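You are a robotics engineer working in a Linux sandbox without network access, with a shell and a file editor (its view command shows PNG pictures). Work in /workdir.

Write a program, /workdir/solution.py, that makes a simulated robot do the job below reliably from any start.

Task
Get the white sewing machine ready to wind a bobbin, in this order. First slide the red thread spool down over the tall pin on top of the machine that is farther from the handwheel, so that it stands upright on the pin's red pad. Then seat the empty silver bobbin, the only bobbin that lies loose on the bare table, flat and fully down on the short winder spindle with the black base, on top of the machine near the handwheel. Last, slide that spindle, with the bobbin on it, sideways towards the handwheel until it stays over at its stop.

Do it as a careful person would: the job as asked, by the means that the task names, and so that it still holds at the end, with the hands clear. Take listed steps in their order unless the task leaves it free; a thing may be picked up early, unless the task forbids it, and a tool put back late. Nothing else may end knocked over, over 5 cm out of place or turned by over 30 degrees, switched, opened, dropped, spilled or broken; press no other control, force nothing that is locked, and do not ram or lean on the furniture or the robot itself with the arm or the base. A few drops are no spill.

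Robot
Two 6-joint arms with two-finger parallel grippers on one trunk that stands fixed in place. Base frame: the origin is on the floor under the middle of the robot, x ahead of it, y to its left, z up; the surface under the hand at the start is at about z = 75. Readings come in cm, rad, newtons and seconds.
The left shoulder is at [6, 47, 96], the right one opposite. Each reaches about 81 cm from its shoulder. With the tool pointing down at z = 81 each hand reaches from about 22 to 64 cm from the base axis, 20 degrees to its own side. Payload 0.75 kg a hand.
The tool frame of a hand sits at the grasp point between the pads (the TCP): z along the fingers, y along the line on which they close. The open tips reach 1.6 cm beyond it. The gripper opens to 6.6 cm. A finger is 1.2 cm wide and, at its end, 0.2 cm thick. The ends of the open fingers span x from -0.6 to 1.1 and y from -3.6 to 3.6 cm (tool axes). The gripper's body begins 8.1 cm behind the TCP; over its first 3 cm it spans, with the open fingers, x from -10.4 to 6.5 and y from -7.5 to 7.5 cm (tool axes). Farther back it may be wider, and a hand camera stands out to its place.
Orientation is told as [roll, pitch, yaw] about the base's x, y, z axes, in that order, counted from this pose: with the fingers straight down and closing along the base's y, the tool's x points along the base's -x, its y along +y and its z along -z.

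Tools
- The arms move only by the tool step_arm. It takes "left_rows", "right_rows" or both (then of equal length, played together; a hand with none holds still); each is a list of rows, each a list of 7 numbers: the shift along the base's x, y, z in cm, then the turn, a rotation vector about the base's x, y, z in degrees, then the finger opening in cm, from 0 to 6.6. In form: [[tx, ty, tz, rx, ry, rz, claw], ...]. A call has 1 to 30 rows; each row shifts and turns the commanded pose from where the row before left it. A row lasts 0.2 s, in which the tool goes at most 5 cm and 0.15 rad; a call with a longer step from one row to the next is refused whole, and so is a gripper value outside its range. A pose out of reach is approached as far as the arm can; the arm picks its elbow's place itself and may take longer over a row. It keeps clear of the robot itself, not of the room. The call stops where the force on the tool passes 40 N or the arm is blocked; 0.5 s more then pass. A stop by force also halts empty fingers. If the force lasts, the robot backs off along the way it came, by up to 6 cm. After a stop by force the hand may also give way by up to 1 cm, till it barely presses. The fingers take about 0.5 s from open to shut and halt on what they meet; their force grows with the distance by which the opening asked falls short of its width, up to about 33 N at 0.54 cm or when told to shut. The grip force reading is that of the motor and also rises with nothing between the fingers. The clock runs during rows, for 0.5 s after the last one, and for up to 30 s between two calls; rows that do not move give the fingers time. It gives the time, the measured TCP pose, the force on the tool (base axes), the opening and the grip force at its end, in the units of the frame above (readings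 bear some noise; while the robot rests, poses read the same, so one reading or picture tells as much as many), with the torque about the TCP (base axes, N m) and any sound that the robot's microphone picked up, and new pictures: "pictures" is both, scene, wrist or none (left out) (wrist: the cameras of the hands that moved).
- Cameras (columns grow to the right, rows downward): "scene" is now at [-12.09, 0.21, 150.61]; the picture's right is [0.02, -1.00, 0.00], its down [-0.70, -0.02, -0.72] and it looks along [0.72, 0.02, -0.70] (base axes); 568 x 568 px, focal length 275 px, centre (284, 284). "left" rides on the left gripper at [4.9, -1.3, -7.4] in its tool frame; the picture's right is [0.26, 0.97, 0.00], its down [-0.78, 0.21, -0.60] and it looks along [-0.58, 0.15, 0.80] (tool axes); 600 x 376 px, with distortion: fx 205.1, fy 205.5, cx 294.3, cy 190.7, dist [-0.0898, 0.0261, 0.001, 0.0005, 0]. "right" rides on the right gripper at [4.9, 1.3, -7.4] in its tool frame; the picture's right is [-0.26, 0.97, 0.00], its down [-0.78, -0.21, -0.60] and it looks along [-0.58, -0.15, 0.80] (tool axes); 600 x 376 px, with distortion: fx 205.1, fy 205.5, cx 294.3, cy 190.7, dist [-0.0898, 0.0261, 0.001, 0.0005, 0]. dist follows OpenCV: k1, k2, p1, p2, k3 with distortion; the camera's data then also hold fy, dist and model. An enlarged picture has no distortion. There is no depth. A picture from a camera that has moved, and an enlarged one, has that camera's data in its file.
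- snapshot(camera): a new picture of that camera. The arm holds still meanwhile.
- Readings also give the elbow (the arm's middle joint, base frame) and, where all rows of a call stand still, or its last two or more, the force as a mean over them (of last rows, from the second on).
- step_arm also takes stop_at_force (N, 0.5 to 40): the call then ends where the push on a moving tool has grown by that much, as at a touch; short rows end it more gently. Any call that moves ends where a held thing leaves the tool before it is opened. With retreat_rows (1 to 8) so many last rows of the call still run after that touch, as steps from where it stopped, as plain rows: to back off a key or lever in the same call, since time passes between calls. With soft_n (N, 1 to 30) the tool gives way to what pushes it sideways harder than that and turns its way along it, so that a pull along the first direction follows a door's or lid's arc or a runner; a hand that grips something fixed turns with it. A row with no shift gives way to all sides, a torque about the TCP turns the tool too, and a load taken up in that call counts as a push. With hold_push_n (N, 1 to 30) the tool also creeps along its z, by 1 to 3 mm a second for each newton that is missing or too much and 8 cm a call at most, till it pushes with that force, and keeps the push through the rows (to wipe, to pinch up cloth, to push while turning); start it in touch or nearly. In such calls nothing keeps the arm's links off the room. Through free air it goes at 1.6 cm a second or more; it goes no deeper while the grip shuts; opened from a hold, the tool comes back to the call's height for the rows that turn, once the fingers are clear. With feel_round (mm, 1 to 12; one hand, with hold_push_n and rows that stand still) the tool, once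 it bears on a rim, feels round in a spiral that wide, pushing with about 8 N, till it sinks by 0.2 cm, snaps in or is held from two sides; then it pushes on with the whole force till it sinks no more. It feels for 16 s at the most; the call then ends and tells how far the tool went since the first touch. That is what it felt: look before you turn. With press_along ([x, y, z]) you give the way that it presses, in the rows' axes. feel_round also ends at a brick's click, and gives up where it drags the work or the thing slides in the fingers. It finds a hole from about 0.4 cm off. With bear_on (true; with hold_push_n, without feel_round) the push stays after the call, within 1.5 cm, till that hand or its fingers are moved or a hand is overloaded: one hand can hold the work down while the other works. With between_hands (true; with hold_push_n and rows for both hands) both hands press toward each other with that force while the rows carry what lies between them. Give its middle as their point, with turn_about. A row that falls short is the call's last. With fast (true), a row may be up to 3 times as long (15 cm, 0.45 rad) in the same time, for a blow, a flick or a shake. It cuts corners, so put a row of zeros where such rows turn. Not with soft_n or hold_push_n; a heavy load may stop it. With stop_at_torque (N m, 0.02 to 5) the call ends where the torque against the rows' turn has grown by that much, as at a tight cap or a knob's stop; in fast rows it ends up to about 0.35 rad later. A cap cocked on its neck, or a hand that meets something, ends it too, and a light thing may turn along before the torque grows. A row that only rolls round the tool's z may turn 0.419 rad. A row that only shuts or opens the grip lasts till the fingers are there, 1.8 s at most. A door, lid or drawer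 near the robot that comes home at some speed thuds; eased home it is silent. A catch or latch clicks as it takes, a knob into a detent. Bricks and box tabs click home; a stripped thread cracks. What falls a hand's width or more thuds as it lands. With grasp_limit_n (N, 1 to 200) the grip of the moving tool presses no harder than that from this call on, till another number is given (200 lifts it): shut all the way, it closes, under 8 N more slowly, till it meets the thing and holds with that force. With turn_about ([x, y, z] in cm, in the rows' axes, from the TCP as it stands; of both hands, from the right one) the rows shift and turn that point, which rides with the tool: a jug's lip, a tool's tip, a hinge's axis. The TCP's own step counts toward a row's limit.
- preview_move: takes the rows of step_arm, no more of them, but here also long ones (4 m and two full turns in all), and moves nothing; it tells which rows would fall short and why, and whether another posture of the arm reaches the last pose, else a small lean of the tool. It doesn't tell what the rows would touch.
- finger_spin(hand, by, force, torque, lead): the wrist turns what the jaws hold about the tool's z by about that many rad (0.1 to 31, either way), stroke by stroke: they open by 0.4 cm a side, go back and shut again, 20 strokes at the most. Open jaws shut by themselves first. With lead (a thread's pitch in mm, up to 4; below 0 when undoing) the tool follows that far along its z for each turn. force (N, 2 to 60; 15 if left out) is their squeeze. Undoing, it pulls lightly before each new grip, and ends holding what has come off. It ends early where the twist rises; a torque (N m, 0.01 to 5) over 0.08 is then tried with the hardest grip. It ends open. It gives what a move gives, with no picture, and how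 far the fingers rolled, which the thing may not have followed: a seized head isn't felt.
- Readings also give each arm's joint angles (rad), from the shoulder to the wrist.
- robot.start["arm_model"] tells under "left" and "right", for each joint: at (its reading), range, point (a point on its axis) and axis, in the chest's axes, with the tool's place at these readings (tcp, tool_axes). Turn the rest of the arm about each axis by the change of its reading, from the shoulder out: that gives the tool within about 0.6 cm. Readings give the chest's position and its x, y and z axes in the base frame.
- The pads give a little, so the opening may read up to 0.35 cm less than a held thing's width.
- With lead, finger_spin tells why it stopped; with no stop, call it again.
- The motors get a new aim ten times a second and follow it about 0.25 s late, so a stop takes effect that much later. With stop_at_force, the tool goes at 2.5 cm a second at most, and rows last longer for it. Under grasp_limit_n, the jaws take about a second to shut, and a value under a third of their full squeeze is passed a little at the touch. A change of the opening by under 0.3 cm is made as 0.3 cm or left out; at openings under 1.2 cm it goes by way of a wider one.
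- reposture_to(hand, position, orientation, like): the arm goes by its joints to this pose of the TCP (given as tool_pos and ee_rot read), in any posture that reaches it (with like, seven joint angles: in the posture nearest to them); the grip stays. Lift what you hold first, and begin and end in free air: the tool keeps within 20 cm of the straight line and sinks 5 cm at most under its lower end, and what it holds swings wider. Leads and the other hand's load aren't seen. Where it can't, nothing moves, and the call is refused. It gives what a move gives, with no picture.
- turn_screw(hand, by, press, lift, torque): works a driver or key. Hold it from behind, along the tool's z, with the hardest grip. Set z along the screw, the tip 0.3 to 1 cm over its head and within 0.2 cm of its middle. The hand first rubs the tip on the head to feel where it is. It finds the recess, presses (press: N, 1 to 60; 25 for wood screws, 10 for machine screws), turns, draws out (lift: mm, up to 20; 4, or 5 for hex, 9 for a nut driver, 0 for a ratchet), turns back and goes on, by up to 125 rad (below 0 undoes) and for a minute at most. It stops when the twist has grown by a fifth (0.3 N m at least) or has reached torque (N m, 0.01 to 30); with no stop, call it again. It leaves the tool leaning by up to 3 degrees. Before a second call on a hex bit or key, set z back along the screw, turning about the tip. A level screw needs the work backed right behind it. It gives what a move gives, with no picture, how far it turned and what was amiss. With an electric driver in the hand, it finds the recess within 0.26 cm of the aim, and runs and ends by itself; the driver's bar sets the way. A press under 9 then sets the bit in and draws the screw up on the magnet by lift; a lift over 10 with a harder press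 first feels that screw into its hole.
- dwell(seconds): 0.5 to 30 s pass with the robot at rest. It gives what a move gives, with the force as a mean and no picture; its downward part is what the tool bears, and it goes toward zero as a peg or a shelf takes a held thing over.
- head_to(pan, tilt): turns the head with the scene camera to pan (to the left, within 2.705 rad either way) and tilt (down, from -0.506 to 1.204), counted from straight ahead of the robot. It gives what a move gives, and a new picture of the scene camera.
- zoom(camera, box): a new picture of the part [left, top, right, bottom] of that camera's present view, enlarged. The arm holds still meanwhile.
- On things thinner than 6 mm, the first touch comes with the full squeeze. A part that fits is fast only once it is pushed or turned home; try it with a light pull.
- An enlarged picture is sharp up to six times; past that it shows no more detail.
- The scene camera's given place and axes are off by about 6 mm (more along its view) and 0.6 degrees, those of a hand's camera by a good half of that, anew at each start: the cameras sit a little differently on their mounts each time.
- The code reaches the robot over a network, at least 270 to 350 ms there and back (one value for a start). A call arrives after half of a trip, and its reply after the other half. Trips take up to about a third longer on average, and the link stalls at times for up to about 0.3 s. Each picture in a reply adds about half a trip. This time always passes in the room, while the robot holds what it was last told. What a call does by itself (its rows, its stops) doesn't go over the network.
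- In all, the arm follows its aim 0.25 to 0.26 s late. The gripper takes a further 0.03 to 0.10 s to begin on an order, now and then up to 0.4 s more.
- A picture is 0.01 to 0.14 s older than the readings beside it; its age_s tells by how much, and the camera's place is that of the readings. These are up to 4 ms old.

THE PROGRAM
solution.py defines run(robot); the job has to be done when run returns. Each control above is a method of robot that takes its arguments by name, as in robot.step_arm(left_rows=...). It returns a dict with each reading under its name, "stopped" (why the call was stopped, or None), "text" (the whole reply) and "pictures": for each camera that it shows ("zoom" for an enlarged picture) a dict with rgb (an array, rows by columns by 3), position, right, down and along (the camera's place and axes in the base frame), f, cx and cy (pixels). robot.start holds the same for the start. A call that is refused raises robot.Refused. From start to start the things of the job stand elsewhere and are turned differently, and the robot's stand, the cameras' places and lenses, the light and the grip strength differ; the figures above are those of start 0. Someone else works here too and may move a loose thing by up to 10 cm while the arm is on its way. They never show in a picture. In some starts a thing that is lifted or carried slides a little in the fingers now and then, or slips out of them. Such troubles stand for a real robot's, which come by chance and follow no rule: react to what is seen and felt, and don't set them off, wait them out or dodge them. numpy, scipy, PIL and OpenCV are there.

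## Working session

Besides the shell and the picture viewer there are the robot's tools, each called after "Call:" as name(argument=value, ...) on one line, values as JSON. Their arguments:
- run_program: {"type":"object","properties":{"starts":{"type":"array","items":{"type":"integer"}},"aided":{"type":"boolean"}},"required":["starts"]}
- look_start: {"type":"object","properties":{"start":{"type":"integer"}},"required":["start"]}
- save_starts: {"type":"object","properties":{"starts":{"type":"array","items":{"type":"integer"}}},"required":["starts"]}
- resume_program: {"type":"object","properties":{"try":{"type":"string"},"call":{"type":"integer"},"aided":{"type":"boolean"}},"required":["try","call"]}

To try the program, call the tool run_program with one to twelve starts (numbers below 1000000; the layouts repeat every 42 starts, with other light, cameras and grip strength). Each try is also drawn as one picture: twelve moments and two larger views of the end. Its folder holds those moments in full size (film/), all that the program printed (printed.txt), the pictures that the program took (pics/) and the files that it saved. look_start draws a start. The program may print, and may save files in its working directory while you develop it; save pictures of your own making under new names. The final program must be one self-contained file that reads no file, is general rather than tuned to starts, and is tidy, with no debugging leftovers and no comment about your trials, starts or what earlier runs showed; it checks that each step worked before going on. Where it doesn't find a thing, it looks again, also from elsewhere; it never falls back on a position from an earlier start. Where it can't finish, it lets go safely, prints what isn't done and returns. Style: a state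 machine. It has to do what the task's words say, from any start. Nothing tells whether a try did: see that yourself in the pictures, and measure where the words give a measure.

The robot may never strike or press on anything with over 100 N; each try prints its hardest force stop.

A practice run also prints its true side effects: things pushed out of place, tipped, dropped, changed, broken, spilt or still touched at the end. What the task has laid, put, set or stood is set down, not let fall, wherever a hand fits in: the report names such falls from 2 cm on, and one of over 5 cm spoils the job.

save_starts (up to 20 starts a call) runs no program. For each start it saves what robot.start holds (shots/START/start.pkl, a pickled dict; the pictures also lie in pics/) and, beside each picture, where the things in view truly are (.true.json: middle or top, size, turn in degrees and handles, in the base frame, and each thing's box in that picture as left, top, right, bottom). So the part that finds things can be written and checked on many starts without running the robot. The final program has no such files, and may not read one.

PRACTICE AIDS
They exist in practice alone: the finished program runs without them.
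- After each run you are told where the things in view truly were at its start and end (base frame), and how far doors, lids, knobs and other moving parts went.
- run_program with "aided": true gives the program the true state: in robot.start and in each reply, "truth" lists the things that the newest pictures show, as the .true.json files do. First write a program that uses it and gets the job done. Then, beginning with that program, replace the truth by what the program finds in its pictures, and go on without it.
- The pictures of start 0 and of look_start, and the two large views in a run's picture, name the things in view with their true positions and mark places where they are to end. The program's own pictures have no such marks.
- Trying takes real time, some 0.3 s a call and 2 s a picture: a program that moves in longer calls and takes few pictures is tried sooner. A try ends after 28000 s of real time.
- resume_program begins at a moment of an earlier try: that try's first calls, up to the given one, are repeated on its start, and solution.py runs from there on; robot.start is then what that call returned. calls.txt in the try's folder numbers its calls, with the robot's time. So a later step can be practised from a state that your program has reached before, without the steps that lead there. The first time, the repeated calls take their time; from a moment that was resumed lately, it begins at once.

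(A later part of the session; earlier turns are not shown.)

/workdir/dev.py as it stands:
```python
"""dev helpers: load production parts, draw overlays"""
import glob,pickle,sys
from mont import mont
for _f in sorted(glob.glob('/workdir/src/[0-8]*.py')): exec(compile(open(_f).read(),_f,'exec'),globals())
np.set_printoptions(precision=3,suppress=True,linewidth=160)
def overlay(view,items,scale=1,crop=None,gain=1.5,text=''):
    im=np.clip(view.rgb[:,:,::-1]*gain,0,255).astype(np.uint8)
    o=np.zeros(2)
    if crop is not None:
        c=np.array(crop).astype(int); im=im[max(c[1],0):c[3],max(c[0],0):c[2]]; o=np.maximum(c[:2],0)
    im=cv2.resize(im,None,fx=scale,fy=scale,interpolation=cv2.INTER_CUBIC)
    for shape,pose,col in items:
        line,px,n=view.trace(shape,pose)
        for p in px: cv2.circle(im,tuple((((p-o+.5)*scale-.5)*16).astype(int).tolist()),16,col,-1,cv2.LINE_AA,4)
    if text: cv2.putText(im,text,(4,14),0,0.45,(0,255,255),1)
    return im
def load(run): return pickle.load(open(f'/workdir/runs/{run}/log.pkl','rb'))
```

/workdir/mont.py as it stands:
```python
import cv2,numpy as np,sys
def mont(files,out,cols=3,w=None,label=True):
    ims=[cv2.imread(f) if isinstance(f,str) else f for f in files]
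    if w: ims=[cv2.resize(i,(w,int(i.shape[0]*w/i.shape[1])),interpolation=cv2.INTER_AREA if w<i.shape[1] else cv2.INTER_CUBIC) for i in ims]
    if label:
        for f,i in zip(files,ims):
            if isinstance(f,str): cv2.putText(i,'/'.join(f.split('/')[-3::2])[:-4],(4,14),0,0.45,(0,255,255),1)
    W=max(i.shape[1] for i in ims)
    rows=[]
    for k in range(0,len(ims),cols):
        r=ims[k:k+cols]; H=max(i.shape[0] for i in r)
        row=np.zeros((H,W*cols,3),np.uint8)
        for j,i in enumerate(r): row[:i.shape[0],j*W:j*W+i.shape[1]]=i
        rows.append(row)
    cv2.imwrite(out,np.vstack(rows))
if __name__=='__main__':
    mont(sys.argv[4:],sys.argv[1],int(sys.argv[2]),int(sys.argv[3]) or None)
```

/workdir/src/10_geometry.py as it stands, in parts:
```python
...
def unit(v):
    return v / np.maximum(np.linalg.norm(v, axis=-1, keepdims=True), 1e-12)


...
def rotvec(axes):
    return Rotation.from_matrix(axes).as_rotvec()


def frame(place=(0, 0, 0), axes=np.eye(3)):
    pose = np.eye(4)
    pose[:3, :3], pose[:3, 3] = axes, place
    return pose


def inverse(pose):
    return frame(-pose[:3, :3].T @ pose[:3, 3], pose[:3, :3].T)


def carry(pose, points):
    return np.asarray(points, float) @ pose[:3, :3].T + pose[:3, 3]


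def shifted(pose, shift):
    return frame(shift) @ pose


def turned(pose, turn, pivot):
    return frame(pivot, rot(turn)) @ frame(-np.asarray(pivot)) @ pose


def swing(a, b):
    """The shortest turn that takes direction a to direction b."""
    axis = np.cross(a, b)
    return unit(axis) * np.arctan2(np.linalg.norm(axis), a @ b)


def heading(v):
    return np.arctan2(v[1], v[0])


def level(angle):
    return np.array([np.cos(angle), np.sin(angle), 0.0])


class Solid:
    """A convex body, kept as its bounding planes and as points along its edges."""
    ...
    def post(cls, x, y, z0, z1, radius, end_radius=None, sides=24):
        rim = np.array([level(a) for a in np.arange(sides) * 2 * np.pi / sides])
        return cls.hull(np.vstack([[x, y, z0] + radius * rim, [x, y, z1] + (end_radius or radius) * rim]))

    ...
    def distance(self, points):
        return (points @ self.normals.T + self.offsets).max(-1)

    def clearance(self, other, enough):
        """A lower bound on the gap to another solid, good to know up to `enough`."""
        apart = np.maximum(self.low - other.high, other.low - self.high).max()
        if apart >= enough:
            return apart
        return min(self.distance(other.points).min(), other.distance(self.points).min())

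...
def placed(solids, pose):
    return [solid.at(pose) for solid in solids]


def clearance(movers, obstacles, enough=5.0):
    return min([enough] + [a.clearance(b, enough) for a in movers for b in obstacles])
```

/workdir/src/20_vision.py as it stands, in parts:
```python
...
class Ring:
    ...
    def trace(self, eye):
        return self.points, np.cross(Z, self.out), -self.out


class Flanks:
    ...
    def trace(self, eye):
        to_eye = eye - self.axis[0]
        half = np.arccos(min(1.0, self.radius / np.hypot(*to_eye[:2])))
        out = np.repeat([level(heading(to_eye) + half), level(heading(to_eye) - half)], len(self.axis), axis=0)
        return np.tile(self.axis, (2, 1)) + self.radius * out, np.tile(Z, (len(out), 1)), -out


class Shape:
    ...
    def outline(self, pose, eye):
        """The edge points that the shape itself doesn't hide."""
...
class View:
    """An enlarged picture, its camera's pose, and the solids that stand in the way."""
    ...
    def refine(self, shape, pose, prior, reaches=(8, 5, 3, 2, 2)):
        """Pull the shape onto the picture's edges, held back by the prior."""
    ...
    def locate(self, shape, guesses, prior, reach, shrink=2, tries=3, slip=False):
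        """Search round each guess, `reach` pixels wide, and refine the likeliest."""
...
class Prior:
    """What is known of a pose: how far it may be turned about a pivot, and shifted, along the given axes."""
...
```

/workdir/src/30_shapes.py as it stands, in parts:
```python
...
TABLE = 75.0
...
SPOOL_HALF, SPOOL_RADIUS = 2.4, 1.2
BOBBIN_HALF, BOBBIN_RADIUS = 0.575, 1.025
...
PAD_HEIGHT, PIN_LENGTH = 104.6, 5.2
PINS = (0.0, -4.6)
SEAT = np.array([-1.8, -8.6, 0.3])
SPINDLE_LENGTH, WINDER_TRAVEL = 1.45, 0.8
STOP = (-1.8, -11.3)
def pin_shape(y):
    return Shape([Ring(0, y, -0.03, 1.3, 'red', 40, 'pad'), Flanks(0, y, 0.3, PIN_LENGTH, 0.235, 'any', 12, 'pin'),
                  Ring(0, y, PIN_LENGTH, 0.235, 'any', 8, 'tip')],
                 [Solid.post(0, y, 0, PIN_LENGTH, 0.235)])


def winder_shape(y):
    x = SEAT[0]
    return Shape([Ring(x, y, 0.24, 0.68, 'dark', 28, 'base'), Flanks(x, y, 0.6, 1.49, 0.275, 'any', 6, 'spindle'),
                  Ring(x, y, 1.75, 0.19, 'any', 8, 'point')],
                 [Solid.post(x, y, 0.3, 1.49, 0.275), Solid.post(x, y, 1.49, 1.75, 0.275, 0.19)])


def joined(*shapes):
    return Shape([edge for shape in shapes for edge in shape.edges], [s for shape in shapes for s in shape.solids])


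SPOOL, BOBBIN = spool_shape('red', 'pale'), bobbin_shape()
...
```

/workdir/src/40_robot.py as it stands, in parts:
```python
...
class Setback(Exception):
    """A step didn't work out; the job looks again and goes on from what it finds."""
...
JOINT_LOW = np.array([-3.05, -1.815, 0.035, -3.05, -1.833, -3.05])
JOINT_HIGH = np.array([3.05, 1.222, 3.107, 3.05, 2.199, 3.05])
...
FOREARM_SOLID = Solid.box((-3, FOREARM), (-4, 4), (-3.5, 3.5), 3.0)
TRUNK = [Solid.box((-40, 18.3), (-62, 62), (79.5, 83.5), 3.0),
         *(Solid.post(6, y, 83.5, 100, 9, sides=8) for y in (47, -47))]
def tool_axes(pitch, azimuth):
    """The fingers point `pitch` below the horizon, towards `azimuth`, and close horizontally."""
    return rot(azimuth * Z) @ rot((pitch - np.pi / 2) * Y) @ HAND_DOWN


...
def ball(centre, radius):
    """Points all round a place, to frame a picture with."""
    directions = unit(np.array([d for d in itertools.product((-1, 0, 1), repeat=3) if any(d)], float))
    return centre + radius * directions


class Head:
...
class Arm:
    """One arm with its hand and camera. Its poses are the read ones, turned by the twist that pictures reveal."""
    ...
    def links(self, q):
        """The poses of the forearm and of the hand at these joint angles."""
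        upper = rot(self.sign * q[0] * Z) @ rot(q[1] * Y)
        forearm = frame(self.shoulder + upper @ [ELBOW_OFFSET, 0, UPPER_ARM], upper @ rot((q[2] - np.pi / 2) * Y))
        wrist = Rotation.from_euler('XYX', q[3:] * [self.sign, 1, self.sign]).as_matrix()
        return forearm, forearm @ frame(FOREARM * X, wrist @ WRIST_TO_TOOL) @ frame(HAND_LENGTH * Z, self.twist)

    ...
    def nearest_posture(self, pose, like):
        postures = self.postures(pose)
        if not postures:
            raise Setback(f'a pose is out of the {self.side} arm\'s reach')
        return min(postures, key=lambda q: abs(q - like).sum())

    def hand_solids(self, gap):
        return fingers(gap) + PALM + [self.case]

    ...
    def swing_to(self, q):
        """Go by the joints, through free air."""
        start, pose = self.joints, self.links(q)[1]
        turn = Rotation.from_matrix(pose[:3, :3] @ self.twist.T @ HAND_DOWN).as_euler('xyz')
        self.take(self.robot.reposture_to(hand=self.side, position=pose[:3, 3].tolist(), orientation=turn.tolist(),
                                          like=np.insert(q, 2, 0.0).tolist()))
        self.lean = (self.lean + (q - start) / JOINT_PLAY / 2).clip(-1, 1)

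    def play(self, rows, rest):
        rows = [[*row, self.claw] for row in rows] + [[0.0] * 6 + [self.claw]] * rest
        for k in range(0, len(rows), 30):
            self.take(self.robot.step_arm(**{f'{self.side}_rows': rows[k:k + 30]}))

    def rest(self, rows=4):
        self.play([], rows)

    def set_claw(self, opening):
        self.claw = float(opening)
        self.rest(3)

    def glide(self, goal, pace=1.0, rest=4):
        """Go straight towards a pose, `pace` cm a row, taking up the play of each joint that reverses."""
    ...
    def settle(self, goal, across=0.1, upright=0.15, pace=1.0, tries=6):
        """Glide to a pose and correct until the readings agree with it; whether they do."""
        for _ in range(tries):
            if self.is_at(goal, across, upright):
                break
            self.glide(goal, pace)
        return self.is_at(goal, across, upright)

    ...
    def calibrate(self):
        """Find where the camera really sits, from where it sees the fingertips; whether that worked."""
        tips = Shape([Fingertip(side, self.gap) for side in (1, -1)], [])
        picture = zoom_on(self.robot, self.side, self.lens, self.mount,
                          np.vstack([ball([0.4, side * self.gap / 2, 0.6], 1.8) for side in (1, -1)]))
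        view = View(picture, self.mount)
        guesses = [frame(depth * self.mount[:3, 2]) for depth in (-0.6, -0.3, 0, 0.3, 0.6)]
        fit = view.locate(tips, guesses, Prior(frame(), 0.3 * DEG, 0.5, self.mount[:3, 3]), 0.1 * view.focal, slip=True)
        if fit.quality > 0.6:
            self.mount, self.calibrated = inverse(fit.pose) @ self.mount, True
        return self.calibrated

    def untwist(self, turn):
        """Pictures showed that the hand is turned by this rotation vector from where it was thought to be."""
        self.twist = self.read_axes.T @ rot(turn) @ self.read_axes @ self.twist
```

```bash
cd /workdir && sed -i 's/for depth in (-0.6, -0.3, 0, 0.3, 0.6)\]/for depth in np.linspace(-1.2, 1.2, 9)]/' src/40_robot.py && cat >> src/30_shapes.py <<'E'

MACHINE_BODY = [Solid.box((-10.2, 4.0), (-14.6, 24.2), (-29.6, -21.4)),
                Solid.box((-7.6, 3.6), (-14.6, 21.5), (-21.4, -0.8)),
                Solid.box((-10.5, -7), (-12, -3), (-24, -2.8)),
                Solid.box((-5.6, 2), (-17.5, -14), (-9.4, -1.8))]
MACHINE_TOP = Solid.box((-7.3, 3.3), (-14.3, 21.2), (-3, -0.05))
MACHINE_FITTINGS = [Solid.box((-6.7, -3), (-3.4, 12), (-0.1, 0.95)), Solid.post(-1.6, 7.8, -0.1, 0.9, 0.7, sides=8),
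                    Solid.box((-4.2, -2.8), (-4.3, -2.9), (-0.1, 1.1)), Solid.box((-4.2, -2.8), (11.5, 12.9), (-0.1, 1.1)),
                    Solid.post(*STOP, -0.1, 1.15, 0.62, sides=12)]
POSTS = [*(Solid.post(0, y, 0, PIN_LENGTH, 0.25, sides=8) for y in PINS),
         Solid.post(*SEAT[:2], 0, SEAT[2] + SPINDLE_LENGTH, 0.3, sides=8)]
TABLE_TOP = Solid.box((-200, 200), (-200, 200), (TABLE - 50, TABLE), 500)

# A grip tells where the fingers' lowest corner lies: so far beyond the thing's axis, so high above its foot.
Item = namedtuple('Item', 'name shape body half radius opening seat post_length pitch grips')
RED_SPOOL = Item('spool', SPOOL, Solid.post(0, 0, -SPOOL_HALF, SPOOL_HALF, 1.25, sides=10), SPOOL_HALF, SPOOL_RADIUS,
                 4.6, np.zeros(3), PIN_LENGTH, 36 * DEG, ((0.8, 2.3), (0.8, 2.8), (0.35, 2.8)))
EMPTY_BOBBIN = Item('bobbin', BOBBIN, Solid.post(0, 0, -BOBBIN_HALF, BOBBIN_HALF, 1.07, sides=10), BOBBIN_HALF,
                    BOBBIN_RADIUS, 3.8, SEAT, SPINDLE_LENGTH, 52 * DEG, ((0.25, 0.2), (0.05, 0.2)))
E
cat > src/50_planning.py <<'E'


# ---------------------------------------------------------------- planning

PITCHES = np.array([20, 24, 28, 32, 36, 41, 46, 52, 60, 70, 80, 90, 105]) * DEG
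SPINS = np.arange(36) * 10 * DEG
LOWEST_CORNER = np.array([0.9, 0.0, 1.6])
HOVER = 0.7

# Floors may be come close to; from obstacles the hand should keep its distance.
Room = namedtuple('Room', 'floors obstacles')
Move = namedtuple('Move', 'cost hand joints')
Plan = namedtuple('Plan', 'cost arm hold pick place')


def hold_for(item, pitch, grip):
    """The pose of an upright thing in the tool frame, for a pitch of the tool and a grip."""
    axes = tool_axes(pitch, 0).T
    return frame(LOWEST_CORNER + axes @ [-grip[0], 0, item.half - grip[1]], axes)


def backed(hand, back, up=0.0):
    return shifted(hand, up * Z - back * hand[:3, 2])


def stood_off(hand, back, up):
    return shifted(hand, up * Z - back * level(heading(hand[:3, 2])))


def pick_path(item, hand):
    """Stations of a pick, each a pose of the hand and an opening."""
    return [(backed(hand, 5, 3), item.opening), (backed(hand, 3, 0.6), item.opening), (hand, item.opening),
            (shifted(hand, 6 * Z), 2 * item.radius)]


def place_path(item, hand):
    """Stations of putting a thing on its post and leaving it there."""
    shut, hover = 2 * item.radius, shifted(hand, (item.post_length + HOVER) * Z)
    return [(stood_off(hover, 8, 3), shut), (shifted(hover, Z), shut), (shifted(hand, item.post_length / 2 * Z), shut),
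            (hand, shut + 0.8), (backed(hand, 3, 1), shut + 0.8), (backed(hand, 6, 4), shut + 0.8)]


def strain(q):
    """How awkward a posture is: near a limit, stretched out, or with the wrist's rolls in line."""
    margin = np.minimum(q - JOINT_LOW, JOINT_HIGH - q).min()
    if margin < 0.05 or abs(q[4]) < 0.2 or q[2] < 0.4:
        return np.inf
    return (10 * max(0, 0.3 - margin) ** 2 + 10 * max(0, 0.55 - abs(q[4])) ** 2 + 6 * max(0, 0.95 - q[2]) ** 2
            + 0.05 * (q[3] ** 2 + q[5] ** 2))


def path_joints(arm, poses):
    """The least strained joint angles along some poses without a flip of the wrist, and their strain."""
    ways = []
    for pose in poses:
        ways.append(arm.postures(pose))
        if not ways[-1]:
            return np.inf, None
    paths = [path for path in np.swapaxes(ways, 0, 1) if abs(np.diff(path, axis=0)).max(initial=0) < 1.2]
    return min(((max(map(strain, path)), path) for path in paths), key=lambda p: p[0], default=(np.inf, None))


def crowding(arm, q, gap, room):
    """What a posture costs for coming near things."""
    forearm, hand = arm.links(q)
    solids = placed(arm.hand_solids(gap), hand) + [FOREARM_SOLID.at(forearm)]
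    space = clearance(solids, room.obstacles, 2.0)
    if space < 0.15 or clearance(solids, room.floors, 0.5) < 0.1:
        return np.inf
    return 0.6 / space - 0.3


def best_move(arm, hands, path, room, limit=np.inf):
    """Of some poses of the hand, the one whose path of stations is the easiest."""
    options = []
    for hand in hands:
        poses, gaps = zip(*path(hand))
        cost, joints = path_joints(arm, poses)
        options.append((cost, hand, joints, gaps))
    best = Move(limit, None, None)
    for cost, hand, joints, gaps in sorted(options, key=lambda option: option[0]):
        if cost >= best.cost:
            break
        worst = 0.0
        for k in np.argsort([arm.links(q)[1][2, 3] for q in joints]):
            worst = max(worst, crowding(arm, joints[k], gaps[k], room))
            if cost + worst >= best.cost:
                break
        else:
            best = Move(cost + worst, hand, joints)
    return best if best.hand is not None else None


def hands_round(pose, hold):
    """All poses of the hand, from above, that have a thing at `pose` in this hold, either end first."""
    ends = (frame(), frame(axes=rot(np.pi * X)))
    hands = [pose @ end @ frame(axes=rot(spin * Z)) @ inverse(hold) for end in ends for spin in SPINS]
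    return [hand for hand in hands if hand[2, 2] < -0.3 and abs(hand[2, 1]) < 0.1]


def plan_transfer(arms, item, start, goal, goal_path, room, goal_room):
    """The easiest arm, hold and poses to take a thing from `start` to `goal`, or None."""
    holds = sorted(((6 * (pitch - item.pitch) ** 2 + 0.4 * k, pitch, grip)
                    for pitch in PITCHES for k, grip in enumerate(item.grips)))
    best = Plan(8.0, None, None, None, None)
    for (cost, pitch, grip), arm in itertools.product(holds, arms):
        hold = hold_for(item, pitch, grip)
        place = best_move(arm, hands_round(goal, hold), lambda hand: goal_path(item, hand), goal_room, best.cost - cost)
        pick = place and best_move(arm, hands_round(start, hold), lambda hand: pick_path(item, hand), room,
                                   best.cost - cost - place.cost)
        if pick:
            best = Plan(cost + place.cost + pick.cost, arm, hold, pick, place)
    return best if best.arm else None


def route(arm, goal, obstacles, load=()):
    """Postures to swing through so as to reach the joint angles `goal` well clear of everything."""
    body = arm.hand_solids(max(arm.claw, arm.gap)) + list(load)

    def space(q):
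        forearm, hand = arm.links(q)
        return clearance(placed(body, hand) + [FOREARM_SOLID.at(forearm)], obstacles, 4.0)

    nodes = [arm.joints, goal]
    for end in nodes[:2]:
        hand = arm.links(end)[1]
        out = hand[:3, 3] - arm.shoulder
        for rise, closer, pitch in itertools.product((7, 16, 28), (0, 12), (None, 60 * DEG)):
            axes = hand[:3, :3] if pitch is None else tool_axes(pitch, heading(out))
            via = frame(hand[:3, 3] + rise * Z - closer * level(heading(out)), axes)
            postures = [q for q in arm.postures(via) if ((q > JOINT_LOW + 0.05) & (q < JOINT_HIGH - 0.05)).all()]
            if postures and via[2, 3] < 135:
                nodes.append(min(postures, key=lambda q: abs(q - end).sum()))
    room_at = [space(q) for q in nodes]
    vias = [k for k in range(2, len(nodes)) if room_at[k] >= 3.5]
    free = {}

    def is_free(i, j):
        if (i, j) not in free:
            steps = np.linspace(nodes[i], nodes[j], 3 + int(abs(nodes[i] - nodes[j]) @ [14, 14, 12, 5, 6, 3]))
            places = np.array([arm.links(q)[1][:3, 3] for q in steps])
            wanted = np.minimum(3.5, np.minimum(*(room_at[k] - 0.3 + 0.15 * np.linalg.norm(places - places[end], axis=1)
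                                                  for k, end in ((i, 0), (j, -1)))))
            free[i, j] = all(space(q) >= least for q, least in zip(steps[1:-1], wanted[1:-1]))
        return free[i, j]

    def length(path):
        return sum(0.3 + np.linalg.norm((nodes[i] - nodes[j]) * [1, 1, 1, 0.5, 0.5, 0.3]) for i, j in zip(path, path[1:]))

    for path in sorted(((0, *via, 1) for n in range(3) for via in itertools.permutations(vias, n)), key=length):
        if all(is_free(i, j) for i, j in zip(path, path[1:])):
            return [q for i, j in zip(path, path[1:])
                    for q in np.linspace(nodes[i], nodes[j], 2 + int(abs(nodes[i] - nodes[j]).max() / 1.3))[1:]]
    raise Setback(f'no free way for the {arm.side} arm')
E
cat >> dev.py <<'E'
import json
class Fake:
    def __init__(s,start): s.start=start
def start_truth(n):
    th=json.load(open(f'/workdir/shots/{n}/pics/000_scene.true.json'))['things']
    pin=[t for t in th if t['name']=='left spool pin'][0]; M=frame(pin['top'],rot(Z*(pin['yaw']+90)*DEG))
    teal=carry(M,[-9.1,37.8,-27.2])
    sp=[np.array(t['centre']) for t in th if t['name']=='thread spool' and np.linalg.norm(t['centre']-teal)>1]
    bo=[np.array(t['centre']) for t in th if t['name']=='empty bobbin']
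    return M,(sp or [None])[0],(bo or [None])[0],teal
E
cat > t4.py <<'E'
from dev import *
import time
for n in range(42):
    st=pickle.load(open(f'shots/{n}/start.pkl','rb')); arms=[Arm(Fake(st),h) for h in('left','right')]
    M,sp,bo,teal=start_truth(n); out=f'{n:2d}'
    for item,p in ((RED_SPOOL,sp),(EMPTY_BOBBIN,bo)):
        if p is None: out+=' unseen'; continue
        obs=placed(MACHINE_BODY+MACHINE_FITTINGS+POSTS,M)+TRUNK+[RED_SPOOL.body.at(frame(teal))]
        if item is EMPTY_BOBBIN: obs.append(RED_SPOOL.body.at(M@frame([0,0,2.4])))
        room=Room([TABLE_TOP,MACHINE_TOP.at(M)],obs)
        g=len(MACHINE_BODY+MACHINE_FITTINGS)+(0 if item is RED_SPOOL else 2)
        groom=Room(room.floors,obs[:g]+obs[g+1:])
        t=time.time()
        P=plan_transfer(arms,item,frame([*p[:2],75+item.half]),M@frame(item.seat+item.half*Z),place_path,room,groom)
        if P is None: out+=f' | {item.name} NONE {p[:2]} {time.time()-t:.1f}s'; continue
        out+=f' | {P.arm.side[0]} c{P.cost:.1f} p{np.arcsin(-P.pick.hand[2,2])/DEG:.0f} h{P.pick.hand[2,3]-75:.1f} pick {heading(P.pick.hand[:3,2])/DEG:4.0f} ({P.pick.cost:.1f}) place {heading(M[:3,:3].T@P.place.hand[:3,2])/DEG:4.0f} ({P.place.cost:.1f}) el{P.place.joints[:,2].min():.2f} {time.time()-t:.1f}s'
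    print(out)
E
python3 t4.py
```

```text
 0 | l c1.4 p41 h4.0 pick   20 (1.2) place  -50 (0.2) el0.81 1.4s | r c0.5 p52 h2.0 pick  110 (0.3) place   90 (0.3) el1.03 0.4s
 1 | l c0.4 p36 h4.0 pick    0 (0.3) place  -30 (0.1) el0.88 0.4s | r c0.6 p52 h2.0 pick  130 (0.3) place   90 (0.3) el1.03 0.4s
 2 | l c0.5 p36 h4.0 pick   30 (0.4) place  -30 (0.1) el1.37 0.5s | r c0.6 p46 h2.0 pick   80 (0.2) place   90 (0.4) el0.83 0.4s
 3 | l c0.5 p36 h4.0 pick  -90 (0.4) place  -30 (0.1) el0.88 0.6s | r c0.5 p52 h2.0 pick   70 (0.2) place   90 (0.3) el1.03 0.3s
 4 | r c0.8 p32 h3.9 pick  110 (0.5) place    0 (0.3) el0.89 0.4s | r c0.5 p46 h2.0 pick   50 (0.1) place   90 (0.4) el1.01 0.3s
 5 | l c0.3 p36 h4.0 pick  -80 (0.2) place  -30 (0.1) el0.96 0.3s | r c0.7 p46 h2.0 pick   80 (0.2) place   80 (0.4) el0.92 0.3s
 6 | l c0.9 p41 h4.0 pick   20 (0.6) place  -50 (0.2) el0.81 0.9s | r c0.5 p52 h2.0 pick   70 (0.2) place   90 (0.3) el1.03 0.3s
 7 | l c0.3 p36 h4.0 pick  -80 (0.2) place  -30 (0.1) el0.97 0.3s | r c1.8 p41 h1.9 pick   80 (0.1) place   60 (1.4) el0.75 0.4s
 8 | l c0.6 p32 h3.9 pick  -90 (0.2) place  -30 (0.3) el0.76 0.4s | r c0.6 p46 h2.0 pick   80 (0.1) place   90 (0.3) el0.89 0.3s
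 9 | l c0.4 p36 h4.0 pick  -90 (0.4) place  -30 (0.1) el0.97 0.4s | r c1.8 p41 h1.9 pick   10 (0.2) place   60 (1.4) el0.75 0.4s
10 | l c0.8 p36 h4.0 pick -120 (0.7) place  -30 (0.1) el0.88 0.8s | r c0.5 p52 h2.0 pick   80 (0.2) place   90 (0.3) el1.03 0.3s
11 | l c0.6 p46 h4.1 pick   30 (0.4) place  -40 (0.1) el1.16 0.6s | r c0.7 p46 h2.0 pick   80 (0.2) place   90 (0.4) el0.83 0.4s
12 | l c0.6 p41 h4.0 pick  -70 (0.4) place  -50 (0.2) el0.81 0.6s | r c0.5 p52 h2.0 pick   90 (0.2) place   90 (0.3) el1.03 0.4s
13 | l c0.6 p41 h4.0 pick  -80 (0.5) place  -40 (0.1) el1.29 0.6s | r c0.7 p46 h2.0 pick   90 (0.2) place   90 (0.4) el0.83 0.4s
14 | l c0.2 p36 h4.0 pick   10 (0.1) place  -30 (0.1) el0.96 0.3s | r c0.7 p46 h2.0 pick   80 (0.2) place   80 (0.4) el0.92 0.3s
15 | l c1.3 p24 h3.8 pick  -80 (0.1) place  -30 (1.0) el0.61 0.6s | r c0.5 p52 h2.0 pick   60 (0.2) place   90 (0.3) el0.86 0.3s
16 | l c0.4 p36 h4.0 pick  -80 (0.3) place  -20 (0.1) el1.30 0.4s | l c1.9 p41 h1.9 pick  -20 (0.2) place  -40 (1.5) el1.25 0.4s
17 | l c0.5 p36 h4.0 pick -100 (0.3) place  -30 (0.1) el0.88 0.5s | r c0.5 p52 h2.0 pick   80 (0.2) place   90 (0.3) el1.03 0.3s
18 | l c0.6 p28 h3.8 pick -110 (0.2) place  -30 (0.2) el0.90 0.4s | r c0.5 p46 h2.0 pick   60 (0.1) place   90 (0.3) el0.89 0.3s
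19 | l c0.2 p36 h4.0 pick   10 (0.1) place  -30 (0.1) el0.96 0.3s | r c0.6 p41 h1.9 pick   60 (0.0) place   90 (0.4) el0.87 0.3s
20 | l c0.5 p46 h4.1 pick   20 (0.2) place  -40 (0.1) el1.16 0.5s | r c0.6 p46 h2.0 pick   80 (0.1) place   90 (0.4) el0.83 0.4s
21 | r c0.4 p32 h3.9 pick   60 (0.1) place  -10 (0.2) el1.79 0.5s | r c0.7 p52 h2.0 pick   40 (0.3) place   90 (0.4) el1.56 0.6s
22 | l c0.6 p41 h4.0 pick -100 (0.4) place  -50 (0.2) el0.81 0.6s | r c0.5 p52 h2.0 pick   80 (0.2) place   90 (0.3) el1.03 0.3s
23 | l c0.4 p36 h4.0 pick -120 (0.3) place  -30 (0.1) el0.88 0.5s | r c0.5 p52 h2.0 pick   80 (0.2) place   90 (0.3) el1.03 0.4s
24 | l c0.7 p24 h3.8 pick  -40 (0.0) place  -30 (0.5) el0.76 0.2s | r c2.2 p41 h1.9 pick   10 (0.1) place   60 (1.8) el0.61 0.3s
25 | l c1.6 p24 h3.8 pick -130 (0.9) place  -30 (0.4) el0.88 1.5s | r c0.5 p52 h2.0 pick   70 (0.2) place   90 (0.3) el1.16 0.4s
26 | l c1.5 p24 h3.8 pick -110 (0.2) place  -30 (1.0) el0.61 0.7s | r c0.6 p52 h2.0 pick   60 (0.2) place   90 (0.3) el0.86 0.3s
27 | l c1.6 p24 h3.8 pick  -50 (0.3) place  -30 (1.0) el0.61 0.7s | r c0.5 p52 h2.0 pick    0 (0.2) place   90 (0.3) el0.86 0.3s
28 | r c0.5 p32 h3.9 pick    0 (0.2) place  -10 (0.3) el1.24 0.5s | r c0.9 p52 h2.0 pick -100 (0.6) place   90 (0.3) el1.64 0.7s
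29 | l c0.4 p36 h4.0 pick -110 (0.4) place  -30 (0.1) el0.97 0.3s | r c1.8 p41 h1.9 pick   70 (0.2) place   60 (1.4) el0.75 0.4s
30 | l c0.7 p24 h3.8 pick  -20 (0.0) place  -30 (0.5) el0.76 0.2s | r c2.2 p41 h1.9 pick   60 (0.1) place   60 (1.8) el0.61 0.3s
31 | l c0.4 p36 h4.0 pick  -80 (0.3) place  -30 (0.1) el1.37 0.4s | r c1.7 p36 h1.9 pick   80 (0.1) place   80 (1.1) el0.70 0.5s
32 | l c0.3 p41 h4.0 pick  -40 (0.1) place  -40 (0.1) el1.27 0.4s | r c1.7 p36 h1.9 pick   80 (0.1) place   80 (1.1) el0.70 0.5s
33 | l c0.6 p41 h4.0 pick  -80 (0.3) place  -50 (0.2) el0.81 0.6s | r c0.5 p52 h2.0 pick   70 (0.2) place   90 (0.3) el1.03 0.3s
34 | l c0.8 p32 h3.9 pick  -80 (0.6) place  -30 (0.2) el1.00 0.8s | r c0.5 p52 h2.0 pick   80 (0.2) place   90 (0.3) el1.03 0.4s
35 | l c1.3 p24 h3.8 pick  -70 (0.1) place  -30 (1.0) el0.61 0.6s | r c0.5 p52 h2.0 pick  -10 (0.2) place   90 (0.3) el0.86 0.3s
36 | l c1.1 p36 h4.0 pick -160 (1.0) place  -30 (0.1) el1.37 0.9s | r c0.7 p46 h2.0 pick   90 (0.2) place   90 (0.4) el0.83 0.4s
37 | r c1.2 p32 h3.9 pick   90 (0.9) place    0 (0.3) el0.89 0.6s | r c0.5 p52 h2.0 pick   70 (0.2) place   90 (0.3) el0.86 0.3s
38 | l c0.4 p36 h4.0 pick -120 (0.3) place  -30 (0.1) el0.96 0.4s | r c0.7 p46 h2.0 pick   70 (0.2) place   80 (0.4) el0.92 0.3s
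39 | l c0.2 p36 h4.0 pick  -50 (0.1) place  -30 (0.1) el0.89 0.3s | bobbin NONE [ 51.9 -10.6] 0.4s
40 | l c0.5 p41 h4.0 pick -140 (0.4) place  -40 (0.1) el1.29 0.5s | r c0.6 p46 h2.0 pick   80 (0.2) place   90 (0.4) el0.83 0.4s
41 | l c1.5 p24 h3.8 pick  -50 (0.2) place  -30 (1.0) el0.61 0.7s | r c0.5 p52 h2.0 pick   60 (0.2) place   90 (0.3) el0.86 0.3s
```

```bash
cd /workdir && cat > exp/j1.py <<'E'


def guesses_round(view, shape, pose, depths, rolls):
    middle = shape.outline(pose, view.eye).points.mean(0)
    sight = middle - view.eye
    return [turned(shifted(pose, depth * sight), roll * unit(sight), middle) for depth in depths for roll in rolls]


def ends(item, pose, margin):
    return np.vstack([ball(carry(pose, end * item.half * Z), item.radius + margin) for end in (-1, 1)])


class Job:
    def __init__(self, robot):
        self.robot = robot
        self.head = Head(robot)
        self.arms = [Arm(robot, side) for side in ('left', 'right')]
        th = robot.start['truth']
        pin = [t for t in th if t['name'] == 'left spool pin'][0]
        self.machine = frame(pin['top'], rot(Z * (pin['yaw'] + 90) * DEG))
        self.where = {'spool': frame([t for t in th if t['name'] == 'thread spool'][0]['centre']),
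                      'bobbin': frame([t for t in th if t['name'] == 'empty bobbin'][0]['centre'])}
        self.others = [RED_SPOOL.body.at(frame(carry(self.machine, [-9.1, 37.8, -27.2])))]
        self.seated = []

    def room(self, without=None):
        posts = [p for k, p in enumerate(POSTS) if k != without]
        return Room([TABLE_TOP, MACHINE_TOP.at(self.machine)],
                    placed(MACHINE_BODY + MACHINE_FITTINGS + posts + self.seated, self.machine) + TRUNK + self.others)

    def travel(self, arm, q, load=()):
        room = self.room()
        for via in route(arm, q, room.floors + room.obstacles, load):
            arm.swing_to(via)
        arm.rest()

    def sight_item(self, arm, item, pose, doubt):
        view = arm.look(ends(item, pose, doubt))
        wide = doubt > 2
        guesses = guesses_round(view, item.shape, pose, np.linspace(-.1, .1, 7) if wide else np.linspace(-.03, .03, 5), np.array([-8, -4, 0, 4, 8]) * DEG if wide else [0])
        fit = view.locate(item.shape, guesses, Prior(pose, (5 if wide else 2) * DEG, 2.0), doubt * view.focal / np.linalg.norm(pose[:3, 3] - view.eye))
        turn = swing(fit.pose[:3, 2], Z)
        arm.untwist(turn)
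        new = frame(turned(fit.pose, turn, arm.place)[:3, 3])
        print(f' {item.name} q{fit.quality:.2f}', new[:3, 3].round(2), 'twist', (rotvec(arm.twist) / DEG).round(1))
        return new

    def sight_hold(self, arm, item, hold):
        pose = arm.pose @ hold
        view = arm.look(ends(item, pose, 0.6))
        y = arm.pose[:3, 1]
        guesses = [turned(g, a * DEG * y, arm.place) for g in guesses_round(view, item.shape, pose, np.linspace(-.05, .05, 5), [0]) for a in (-12, -8, -4, 0, 4, 8, 12)]
        fit = view.locate(item.shape, guesses, Prior(pose, np.array([3, 10, 3]) * DEG, [.5, .2, .5], arm.place, arm.pose[:3, :3]), 0.1 * view.focal, slip=True)
        new = inverse(arm.pose) @ fit.pose
        print(f' held q{fit.quality:.2f}', (new - hold)[:3, 3].round(2), (swing(hold[:3, 2], new[:3, 2]) / DEG).round(1), 'gap', arm.gap, self.true(item))
        return new

    def true(self, item):
        r = self.robot.snapshot(camera='scene')
        for t in r['truth']:
            if t['name'] == {'spool': 'thread spool', 'bobbin': 'empty bobbin'}[item.name]:
                return (np.array(t['centre']) - carry(self.machine, item.seat + item.half * Z)).round(1), t['tilt']

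    def sight_machine(self, arm, machine, wide, blockers, focus=None):
        shape = TOP if not self.seated else joined(pin_shape(PINS[1]), winder_shape(SEAT[1]))
        points = shape.outline(machine, arm.place).points[::7]
        view = arm.look(np.vstack([ball(p, 3.0 if wide else 0.6) for p in points]) if focus is None else focus, blockers + placed(self.seated, machine))
        guesses = guesses_round(view, shape, machine, np.linspace(-.1, .1, 7), np.array([-6, -3, 0, 3, 6]) * DEG) if wide else [machine]
        if wide:
            fit = view.locate(shape, guesses, Prior(machine, 4 * DEG, 2.0, arm.place), 0.2 * view.focal)
        else:
            fit = view.refine(shape, machine, Prior(machine, 0.7 * DEG, 0.15, arm.place), (14, 8, 5, 3, 2, 2))
        turn = rotvec(machine[:3, :3] @ fit.pose[:3, :3].T)
        arm.untwist(turn)
        new = turned(fit.pose, turn, arm.place)
        print(f' machine q{fit.quality:.2f}', (new - self.machine)[:3, 3].round(2), 'twist', (rotvec(arm.twist) / DEG).round(1))
        return new

    def go(self, arm, goal, *a, **k):
        t = self.robot.calls
        ok = arm.settle(goal, *a, **k)
        print('  go', ok, self.robot.calls - t, (arm.place - goal[:3, 3]).round(2), self.robot.last[arm.side + '_force'])

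    def do(self, item):
        pose = self.where[item.name]
        goal = self.machine @ frame(item.seat + item.half * Z)
        k = 0 if item is RED_SPOOL else 2
        plan = plan_transfer(self.arms, item, pose, goal, place_path, self.room(), self.room(k))
        arm = plan.arm
        print(item.name, arm.side, 'pitch', round(np.arcsin(-plan.pick.hand[2, 2]) / DEG))
        arm.swing_to(arm.nearest_posture(frame(arm.place, tool_axes(60 * DEG, 0)), arm.joints)); arm.rest()
        print('calibrated', arm.calibrate())
        arm.set_claw(item.opening)
        look = arm.nearest_posture(backed(plan.pick.hand, 9, 4), plan.pick.joints[0])
        self.travel(arm, look)
        pose = self.sight_item(arm, item, pose, 5)
        pose = self.sight_item(arm, item, pose, 0.8)
        rel = plan.pick.hand.copy(); rel[:3, 3] -= self.where[item.name][:3, 3]
        self.go(arm, backed(shifted(rel, pose[:3, 3]), 3, 1.2), 0.3, 0.4, 1.5)
        pose = self.sight_item(arm, item, pose, 1.2)
        self.go(arm, shifted(rel, pose[:3, 3] + 0.3 * Z), 0.15, 0.2, 0.7)
        pose = self.sight_item(arm, item, pose, 0.6)
        self.go(arm, shifted(rel, pose[:3, 3]), 0.1, 0.1, 0.5)
        hold = inverse(arm.pose) @ pose
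        arm.set_claw(0)
        hold = self.sight_hold(arm, item, hold)
        arm.glide(shifted(arm.pose, 6 * Z))
        hold = self.sight_hold(arm, item, hold)
        self.travel(arm, plan.place.joints[0], [item.body.at(hold)])
        hold = self.sight_hold(arm, item, hold)
        machine = self.sight_machine(arm, self.machine, True, [item.body.at(arm.pose @ hold)])
        machine = self.sight_machine(arm, machine, False, [item.body.at(arm.pose @ hold)])

        def hand(height):
            h = turned(plan.place.hand, swing(plan.place.hand[:3, :3] @ hold[:3, 2], Z), np.zeros(3))
            return shifted(h, carry(machine, item.seat + (item.half + height) * Z) - (h @ hold)[:3, 3])
        self.go(arm, stood_off(hand(item.post_length + 2), 3, 0), 0.3, 0.4, 1.5)
        machine = self.sight_machine(arm, machine, False, [item.body.at(arm.pose @ hold)])
        self.go(arm, hand(item.post_length + HOVER), 0.05, 0.25, 0.7)
        machine = self.sight_machine(arm, machine, False, [item.body.at(arm.pose @ hold)])
        hold = self.sight_hold(arm, item, hold)
        self.go(arm, hand(item.post_length + HOVER), 0.04, 0.25, 0.7)
        self.head.look(carry(machine, item.seat + item.post_length * Z), 5)
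        heights = (4.6, 3, 1.5, 0.5, 0) if item is RED_SPOOL else (1.0, 0.5, 0, -0.2)
        for height in heights:
            self.go(arm, hand(height), 0.1, 0.15, 0.4, 3)
            self.sight_hold(arm, item, hold)
        arm.set_claw(2 * item.radius + 0.8)
        arm.glide(backed(arm.pose, 3, 1))
        self.sight_hold(arm, item, inverse(arm.pose) @ machine @ frame(item.seat + item.half * Z))
        self.head.look(carry(machine, item.seat), 5)
        if item is EMPTY_BOBBIN:
            self.go(arm, hand(0.1), 0.1, 0.15, 0.7)
            arm.set_claw(0)
            p0 = arm.place
            for i in range(8):
                arm.play([[*(-0.1 * machine[:3, 1]).tolist(), 0, 0, 0]] * 2, 3)
                print('slide', (machine[:3, :3].T @ (arm.place - p0)).round(2), self.robot.last[arm.side + '_force'], self.true(item), self.robot.last.get('sound'))
            arm.set_claw(2 * item.radius + 0.8)
            arm.glide(backed(arm.pose, 3, 1))
            print(self.true(item))
            arm.look(ball(carry(machine, SEAT), 4))
        arm.glide(backed(arm.pose, 3, 3))
        self.seated.append(item.body.at(frame(item.seat + item.half * Z)))
        self.travel(arm, arm.home)


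def run(robot):
    job = Job(robot)
    job.do(RED_SPOOL)
    job.do(EMPTY_BOBBIN)
E
cat > src/99_debug.py <<'E'


# ---- dev only
import pickle, traceback
np.set_printoptions(precision=2, suppress=True, linewidth=200)
_LOG, _FITS = [], []
class _Spy:
    def __init__(s, robot): s.robot, s.start, s.Refused, s.calls, s.last = robot, robot.start, robot.Refused, 0, robot.start
    def __getattr__(s, name):
        def call(**kw):
            r = getattr(s.robot, name)(**kw); s.calls += 1
            if 'left_tool_pos' in r: s.last = r
            known = ('left_', 'right_', 'chest', 'head pan', 'time_s', 'text', 'pictures', 'stopped', 'truth')
            extra = {k: v for k, v in r.items() if not k.startswith(known)}
            if extra and name != 'preview_move': print('   !', s.calls, name, str(extra)[:200])
            _LOG.append((name, kw, {k: v for k, v in r.items() if k != 'pictures'}))
            return r
        return call
_init = View.__init__
def _view_init(s, picture, pose, blockers=()):
    _init(s, picture, pose, blockers); s.n = len(_FITS)
    _FITS.append(dict(call=len(_LOG), picture=picture, pose=pose, blockers=[(b.normals, b.offsets) for b in blockers], fits=[]))
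View.__init__ = _view_init
_refine = View.refine
def _view_refine(s, shape, pose, prior, *a, **k):
    fit = _refine(s, shape, pose, prior, *a, **k)
    _FITS[s.n]['fits'].append(dict(guess=pose, pose=fit.pose, quality=fit.quality, support=fit.support, pixels=s.trace(shape, fit.pose)[1].astype(np.float32), prior=(prior.pose, prior.pivot, prior.stiffness)))
    return fit
View.refine = _view_refine
_run = run
def run(robot):
    try: _run(_Spy(robot))
    except Exception: print(traceback.format_exc()[-900:])
    finally: pickle.dump(dict(log=_LOG, views=_FITS), open('log.pkl', 'wb'))
E
cat >> dev.py <<'E'
def sheet(run,sel=None,cols=4,w=450,out='/workdir/view/a.png',least=0.0,every=False):
    V=load(run)['views']; ims=[]
    for i,v in enumerate(V):
        if sel is not None and i not in sel: continue
        im=np.clip(v['picture']['rgb'][:,:,::-1]*1.5,0,255).astype(np.uint8).copy()
        F=[f for f in v['fits'] if f['quality']>=least]
        if F and not every: F=[max(F,key=lambda f:f['quality'])]
        for f in F:
            for p in f['pixels']: cv2.circle(im,tuple((p*16).astype(int).tolist()),20,(0,255,0),-1,cv2.LINE_AA,4)
        cv2.putText(im,f"{i} c{v['call']} "+' '.join(f"{f['quality']:.2f}" for f in F[:5]),(4,20),0,0.7,(0,255,255),2)
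        ims.append(im)
    mont(ims,out,cols,w)
E
cat src/[1-5]*.py exp/j1.py src/99_debug.py > solution.py
```

```text
(no output)
```

Call:
run_program(starts=[1], aided=true)

```text
start 1: the program ran to its end; ended at 44 s after 29 calls; force stops 0; side effects: thread red tipped; thread red is still touched; picture: runs/012_start1/film.png
truly, at the start (base frame, cm): thread spool middle [34.6, 30.3, 77.4], turned 69.0 degrees; left spool pin top [45.1, -1.8, 104.6], turned -90.0 degrees; empty bobbin middle [25.7, -22.4, 75.6], turned -79.0 degrees; winder bobbin seat top [43.3, -10.4, 104.9], turned -90.0 degrees; tension dial middle [40.3, 16.4, 99.0], turned to 60.0 degrees (shut 0.0, open 160.0); handwheel middle [43.3, -17.1, 99.0], turned to -0.0 degrees (shut 0.0, open 360.0); take-up lever middle [39.6, 13.9, 98.6], slid to -0.0 (shut -5.0, open 3.0); thread spool middle [36.0, 36.0, 77.4], turned -90.0 degrees; tailors chalk middle [28.3, -55.0, 75.3], turned -90.0 degrees; stubby screwdriver middle [28.0, 60.0, 76.6], turned -90.0 degrees; length dial middle [37.9, -9.3, 99.3], turned to 110.0 degrees (shut 0.0, open 220.0); button middle [44.0, -45.5, 75.2], turned -30.0 degrees; lint brush middle [20.0, 60.1, 75.3], turned -90.0 degrees; button middle [46.5, -51.5, 75.2], turned -60.0 degrees
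truly, at the end (base frame, cm): thread spool middle [37.6, 10.6, 128.0], turned 34.0 degrees; left spool pin top [45.1, -1.8, 104.6], turned -90.0 degrees; empty bobbin middle [25.7, -22.4, 75.6], turned -79.0 degrees; winder bobbin seat top [43.3, -10.4, 104.9], turned -90.0 degrees; carrying handle middle [39.6, 2.5, 105.0], turned to -0.0 degrees (shut 0.0, open 90.0); tension dial middle [40.3, 16.4, 99.0], turned to 60.0 degrees (shut 0.0, open 160.0); take-up lever middle [39.6, 13.9, 98.6], slid to -0.0 (shut -5.0, open 3.0); length dial middle [37.9, -9.3, 99.3], turned to 110.0 degrees (shut 0.0, open 220.0); handwheel middle [43.3, -17.1, 99.0], turned to -0.0 degrees (shut 0.0, open 360.0); tailors chalk middle [28.3, -55.0, 75.3], turned -90.0 degrees; sewing machine middle [42.0, 3.0, 92.4], turned -90.0 degrees; button middle [44.0, -45.5, 75.2], turned -30.0 degrees; button middle [46.5, -51.5, 75.2], turned -60.0 degrees; pattern dial middle [36.7, -9.3, 90.0], turned to 0.0 degrees (shut 0.0, open 280.0)
truly, parts that move: tension dial turns from 0 (shut) to 160 (open) degrees: 60 at the start, 60 to 60 on the way, 60 at the end; handwheel turns from 0 (shut) to 360 (open) degrees: -0 at the start, -0 to -0 on the way, -0 at the end; take-up lever slides from -50 (shut) to 30 (open) mm: -0 at the start, -0 to -0 on the way, -0 at the end; length dial turns from 0 (shut) to 220 (open) degrees: 110 at the start, 110 to 110 on the way, 110 at the end; carrying handle turns from 0 (shut) to 90 (open) degrees: -0 at the start, -0 to -0 on the way, -0 at the end; feed dogs slides from -4 (shut) to 4 (open) mm: -0 at the start, -0 to -0 on the way, -0 at the end; pattern dial turns from 0 (shut) to 280 (open) degrees: 0 at the start, 0 to 0 on the way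, 0 at the end; reverse lever slides from 0 (shut) to 11 (open) mm: -0 at the start, -0 to -0 on the way, -0 at the end
 own': ''}
 spool q0.75 [34.19 30.06 77.76] twist [ 0.7  2.2 -0.9]
   ! 11 step_arm {"left joints allow a turn about the tool's z of": [2.094, -2.094]}
  go True 1 [ 0.13 -0.02  0.  ] [-5.7, 6.9, 9.8]
   ! 12 zoom {'2.01 times; it has an f, cx and cy of its own': ''}
 spool q0.71 [34.25 29.97 77.75] twist [ 0.4  2.2 -0.6]
   ! 13 step_arm {"left joints allow a turn about the tool's z of": [2.967, -3.142]}
   ! 14 step_arm {"left joints allow a turn about the tool's z of": [2.967, -3.142]}
  go True 2 [ 0.04  0.04 -0.1 ] [-5.0, 4.6, -4.7]
   ! 15 zoom {'1.87 times; it has an f, cx and cy of its own': ''}
 spool q0.62 [34.21 29.95 77.77] twist [ 0.7  2.8 -0.9]
   ! 16 step_arm {"left joints allow a turn about the tool's z of": [2.967, -3.142]}
   ! 17 step_arm {"left joints allow a turn about the tool's z of": [2.967, -3.142]}
   ! 18 step_arm {"left joints allow a turn about the tool's z of": [2.967, -3.142]}
   ! 19 step_arm {"left joints allow a turn about the tool's z of": [2.967, -3.142]}
  go True 4 [-0.    0.08  0.03] [-1.5, 1.6, -1.1]
   ! 20 step_arm {"left joints allow a turn about the tool's z of": [2.967, -3.142]}
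   ! 21 zoom {'1.87 times; it has an f, cx and cy of its own': ''}
   ! 22 snapshot {'taken': ''}
 held q0.55 [0.04 0.07 0.06] [-0.1  1.1  0.2] gap 2.1 (array([-10.5,  32.1, -29.6]), 0)
   ! 23 step_arm {"left joints allow a turn about the tool's z of": [2.618, -3.491]}
   ! 24 zoom {'1.88 times; it has an f, cx and cy of its own': ''}
   ! 25 snapshot {'taken': ''}
 held q0.52 [-0.01 -0.    0.02] [-0.  1.  0.] gap 2.1 (array([-10.6,  32.1, -24. ]), 0)
)
    ~~~~~~~~~~~^^^^^^^^^^^^^^^^^^^^^^^^^^^^^^^^^^^^^^^^^^^^^^^^^
  File "solution.py", line 843, in travel
    arm.swing_to(via)
    ~~~~~~~~~~~~^^^^^
  File "solution.py", line 586, in swing_to
    self.take(self.robot.reposture_to(hand=self.side, position=pose[:3, 3].tolist(), orientation=turn.tolist(),
              ~~~~~~~~~~~~~~~~~~~~~~~^^^^^^^^^^^^^^^^^^^^^^^^^^^^^^^^^^^^^^^^^^^^^^^^^^^^^^^^^^^^^^^^^^^^^^^^^^
                                      like=np.insert(q, 2, 0.0).tolist()))
                                      ^^^^^^^^^^^^^^^^^^^^^^^^^^^^^^^^^^^
  File "solution.py", line 971, in call
    r = getattr(s.robot, name)(**kw); s.calls += 1
    return self._answer()
           ~~~~~~~~~~~~^^
Refused: it found no way there; nothing moved
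```

```bash
cd /workdir && wc -l src/* exp/j1.py && python3 - <<'E'
s=open('src/99_debug.py').read()
s=s.replace("'stopped', 'truth')","'stopped', 'truth', 'left joints allow', 'right joints allow')").replace("name != 'preview_move'","name not in ('preview_move', 'zoom', 'snapshot')")
s=s.replace("            r = getattr(s.robot, name)(**kw); s.calls += 1\n","""            try: r = getattr(s.robot, name)(**kw); s.calls += 1
            except s.Refused as e:
                print('   ! refused', name, e); _LOG.append(('refused ' + name, kw, {})); raise
""")
open('src/99_debug.py','w').write(s)
from dev import *
D=load('012_start1')
for n,kw,r in D['log']:
    if n=='reposture_to': print(np.round(kw['position'],1),np.round(kw['like'],2),'->',r['left_joint angles'],r['time_s'])
sheet('012_start1')
E
```

```text
  123 src/10_geometry.py
  210 src/20_vision.py
   81 src/30_shapes.py
  241 src/40_robot.py
  154 src/50_planning.py
   34 src/99_debug.py
  151 exp/j1.py
  994 total
[ 30.   47.  115.8] [-0.   -0.68  0.    1.91 -0.    1.39 -0.  ] -> [-0.002, -0.658, 0.0, 1.902, 0.002, 1.4, -0.003] 1.9
[ 27.4  30.3 116.3] [ 0.66 -0.58  0.    1.84  0.    1.36 -0.  ] -> [0.667, -0.585, 0.0, 1.855, -0.007, 1.365, 0.003] 7.8
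[ 26.1  11.7 104.9] [ 0.97 -0.34  0.    2.29  0.83  0.24 -0.31] -> [0.963, -0.335, 0.0, 2.285, 0.834, 0.244, -0.321] 10.0
[27.4 30.3 88.3] [ 1.27 -0.09  0.    2.74  1.66 -0.89 -0.62] -> [1.262, -0.093, 0.0, 2.73, 1.66, -0.873, -0.625] 12.3
[ 34.3  30.  101. ] [ 0.99 -0.38  0.    2.44  1.94 -0.87 -1.43] -> [0.986, -0.349, 0.0, 2.452, 1.944, -0.867, -1.417] 40.1
[ 34.3  30.  113. ] [ 0.99 -0.5   0.    2.11  2.21 -1.09 -1.9 ] -> [0.988, -0.471, 0.0, 2.128, 2.211, -1.084, -1.894] 41.5
[ 36.3  11.5 130. ] [ 1.03 -0.27  0.    1.81  1.28 -0.4  -1.02] -> [1.025, -0.269, 0.0, 1.827, 1.297, -0.405, -1.037] 43.7
```

```bash
cd /workdir && tail -4 runs/012_start1/calls.txt && cat > exp/e6.py <<'E'

def run(robot):
    print(list(robot.start.get('pictures', {})))
    robot.start.setdefault('pictures', {})['left'] = robot.snapshot(camera='left')['pictures']['left']
    arm = Arm(robot, 'left'); arm.claw = 0
    arm.twist = rot(np.array([0.7, 2.8, -0.9]) * DEG)
    q0 = arm.joints.copy()
    for q in ([1.07, -.04, 1.51, .35, .29, -.14], [1.07, -.15, 1.51, .35, .29, -.14], [1.07, -.04, 1.51, .35, .5, -.14], [1.05, -.15, 1.66, .8, -.05, -.6], [1.07, -.04, 1.51, .35, .29, -.14], [1.07, -.04, 1.51, .35, .6, -.14], [1.07, -.04, 1.51, .35, .29, -.14]):
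        q = np.array(q)
        try:
            arm.swing_to(q); print('ok', arm.place, arm.joints)
        except robot.Refused as e:
            print('refused', arm.links(q)[1][:3, 3].round(1), q, e)
E
cat src/[1-5]*.py exp/e6.py > solution.py
```

```text
25 38.0 s snapshot
26 40.1 s reposture_to
27 41.5 s reposture_to
28 43.7 s reposture_to
```

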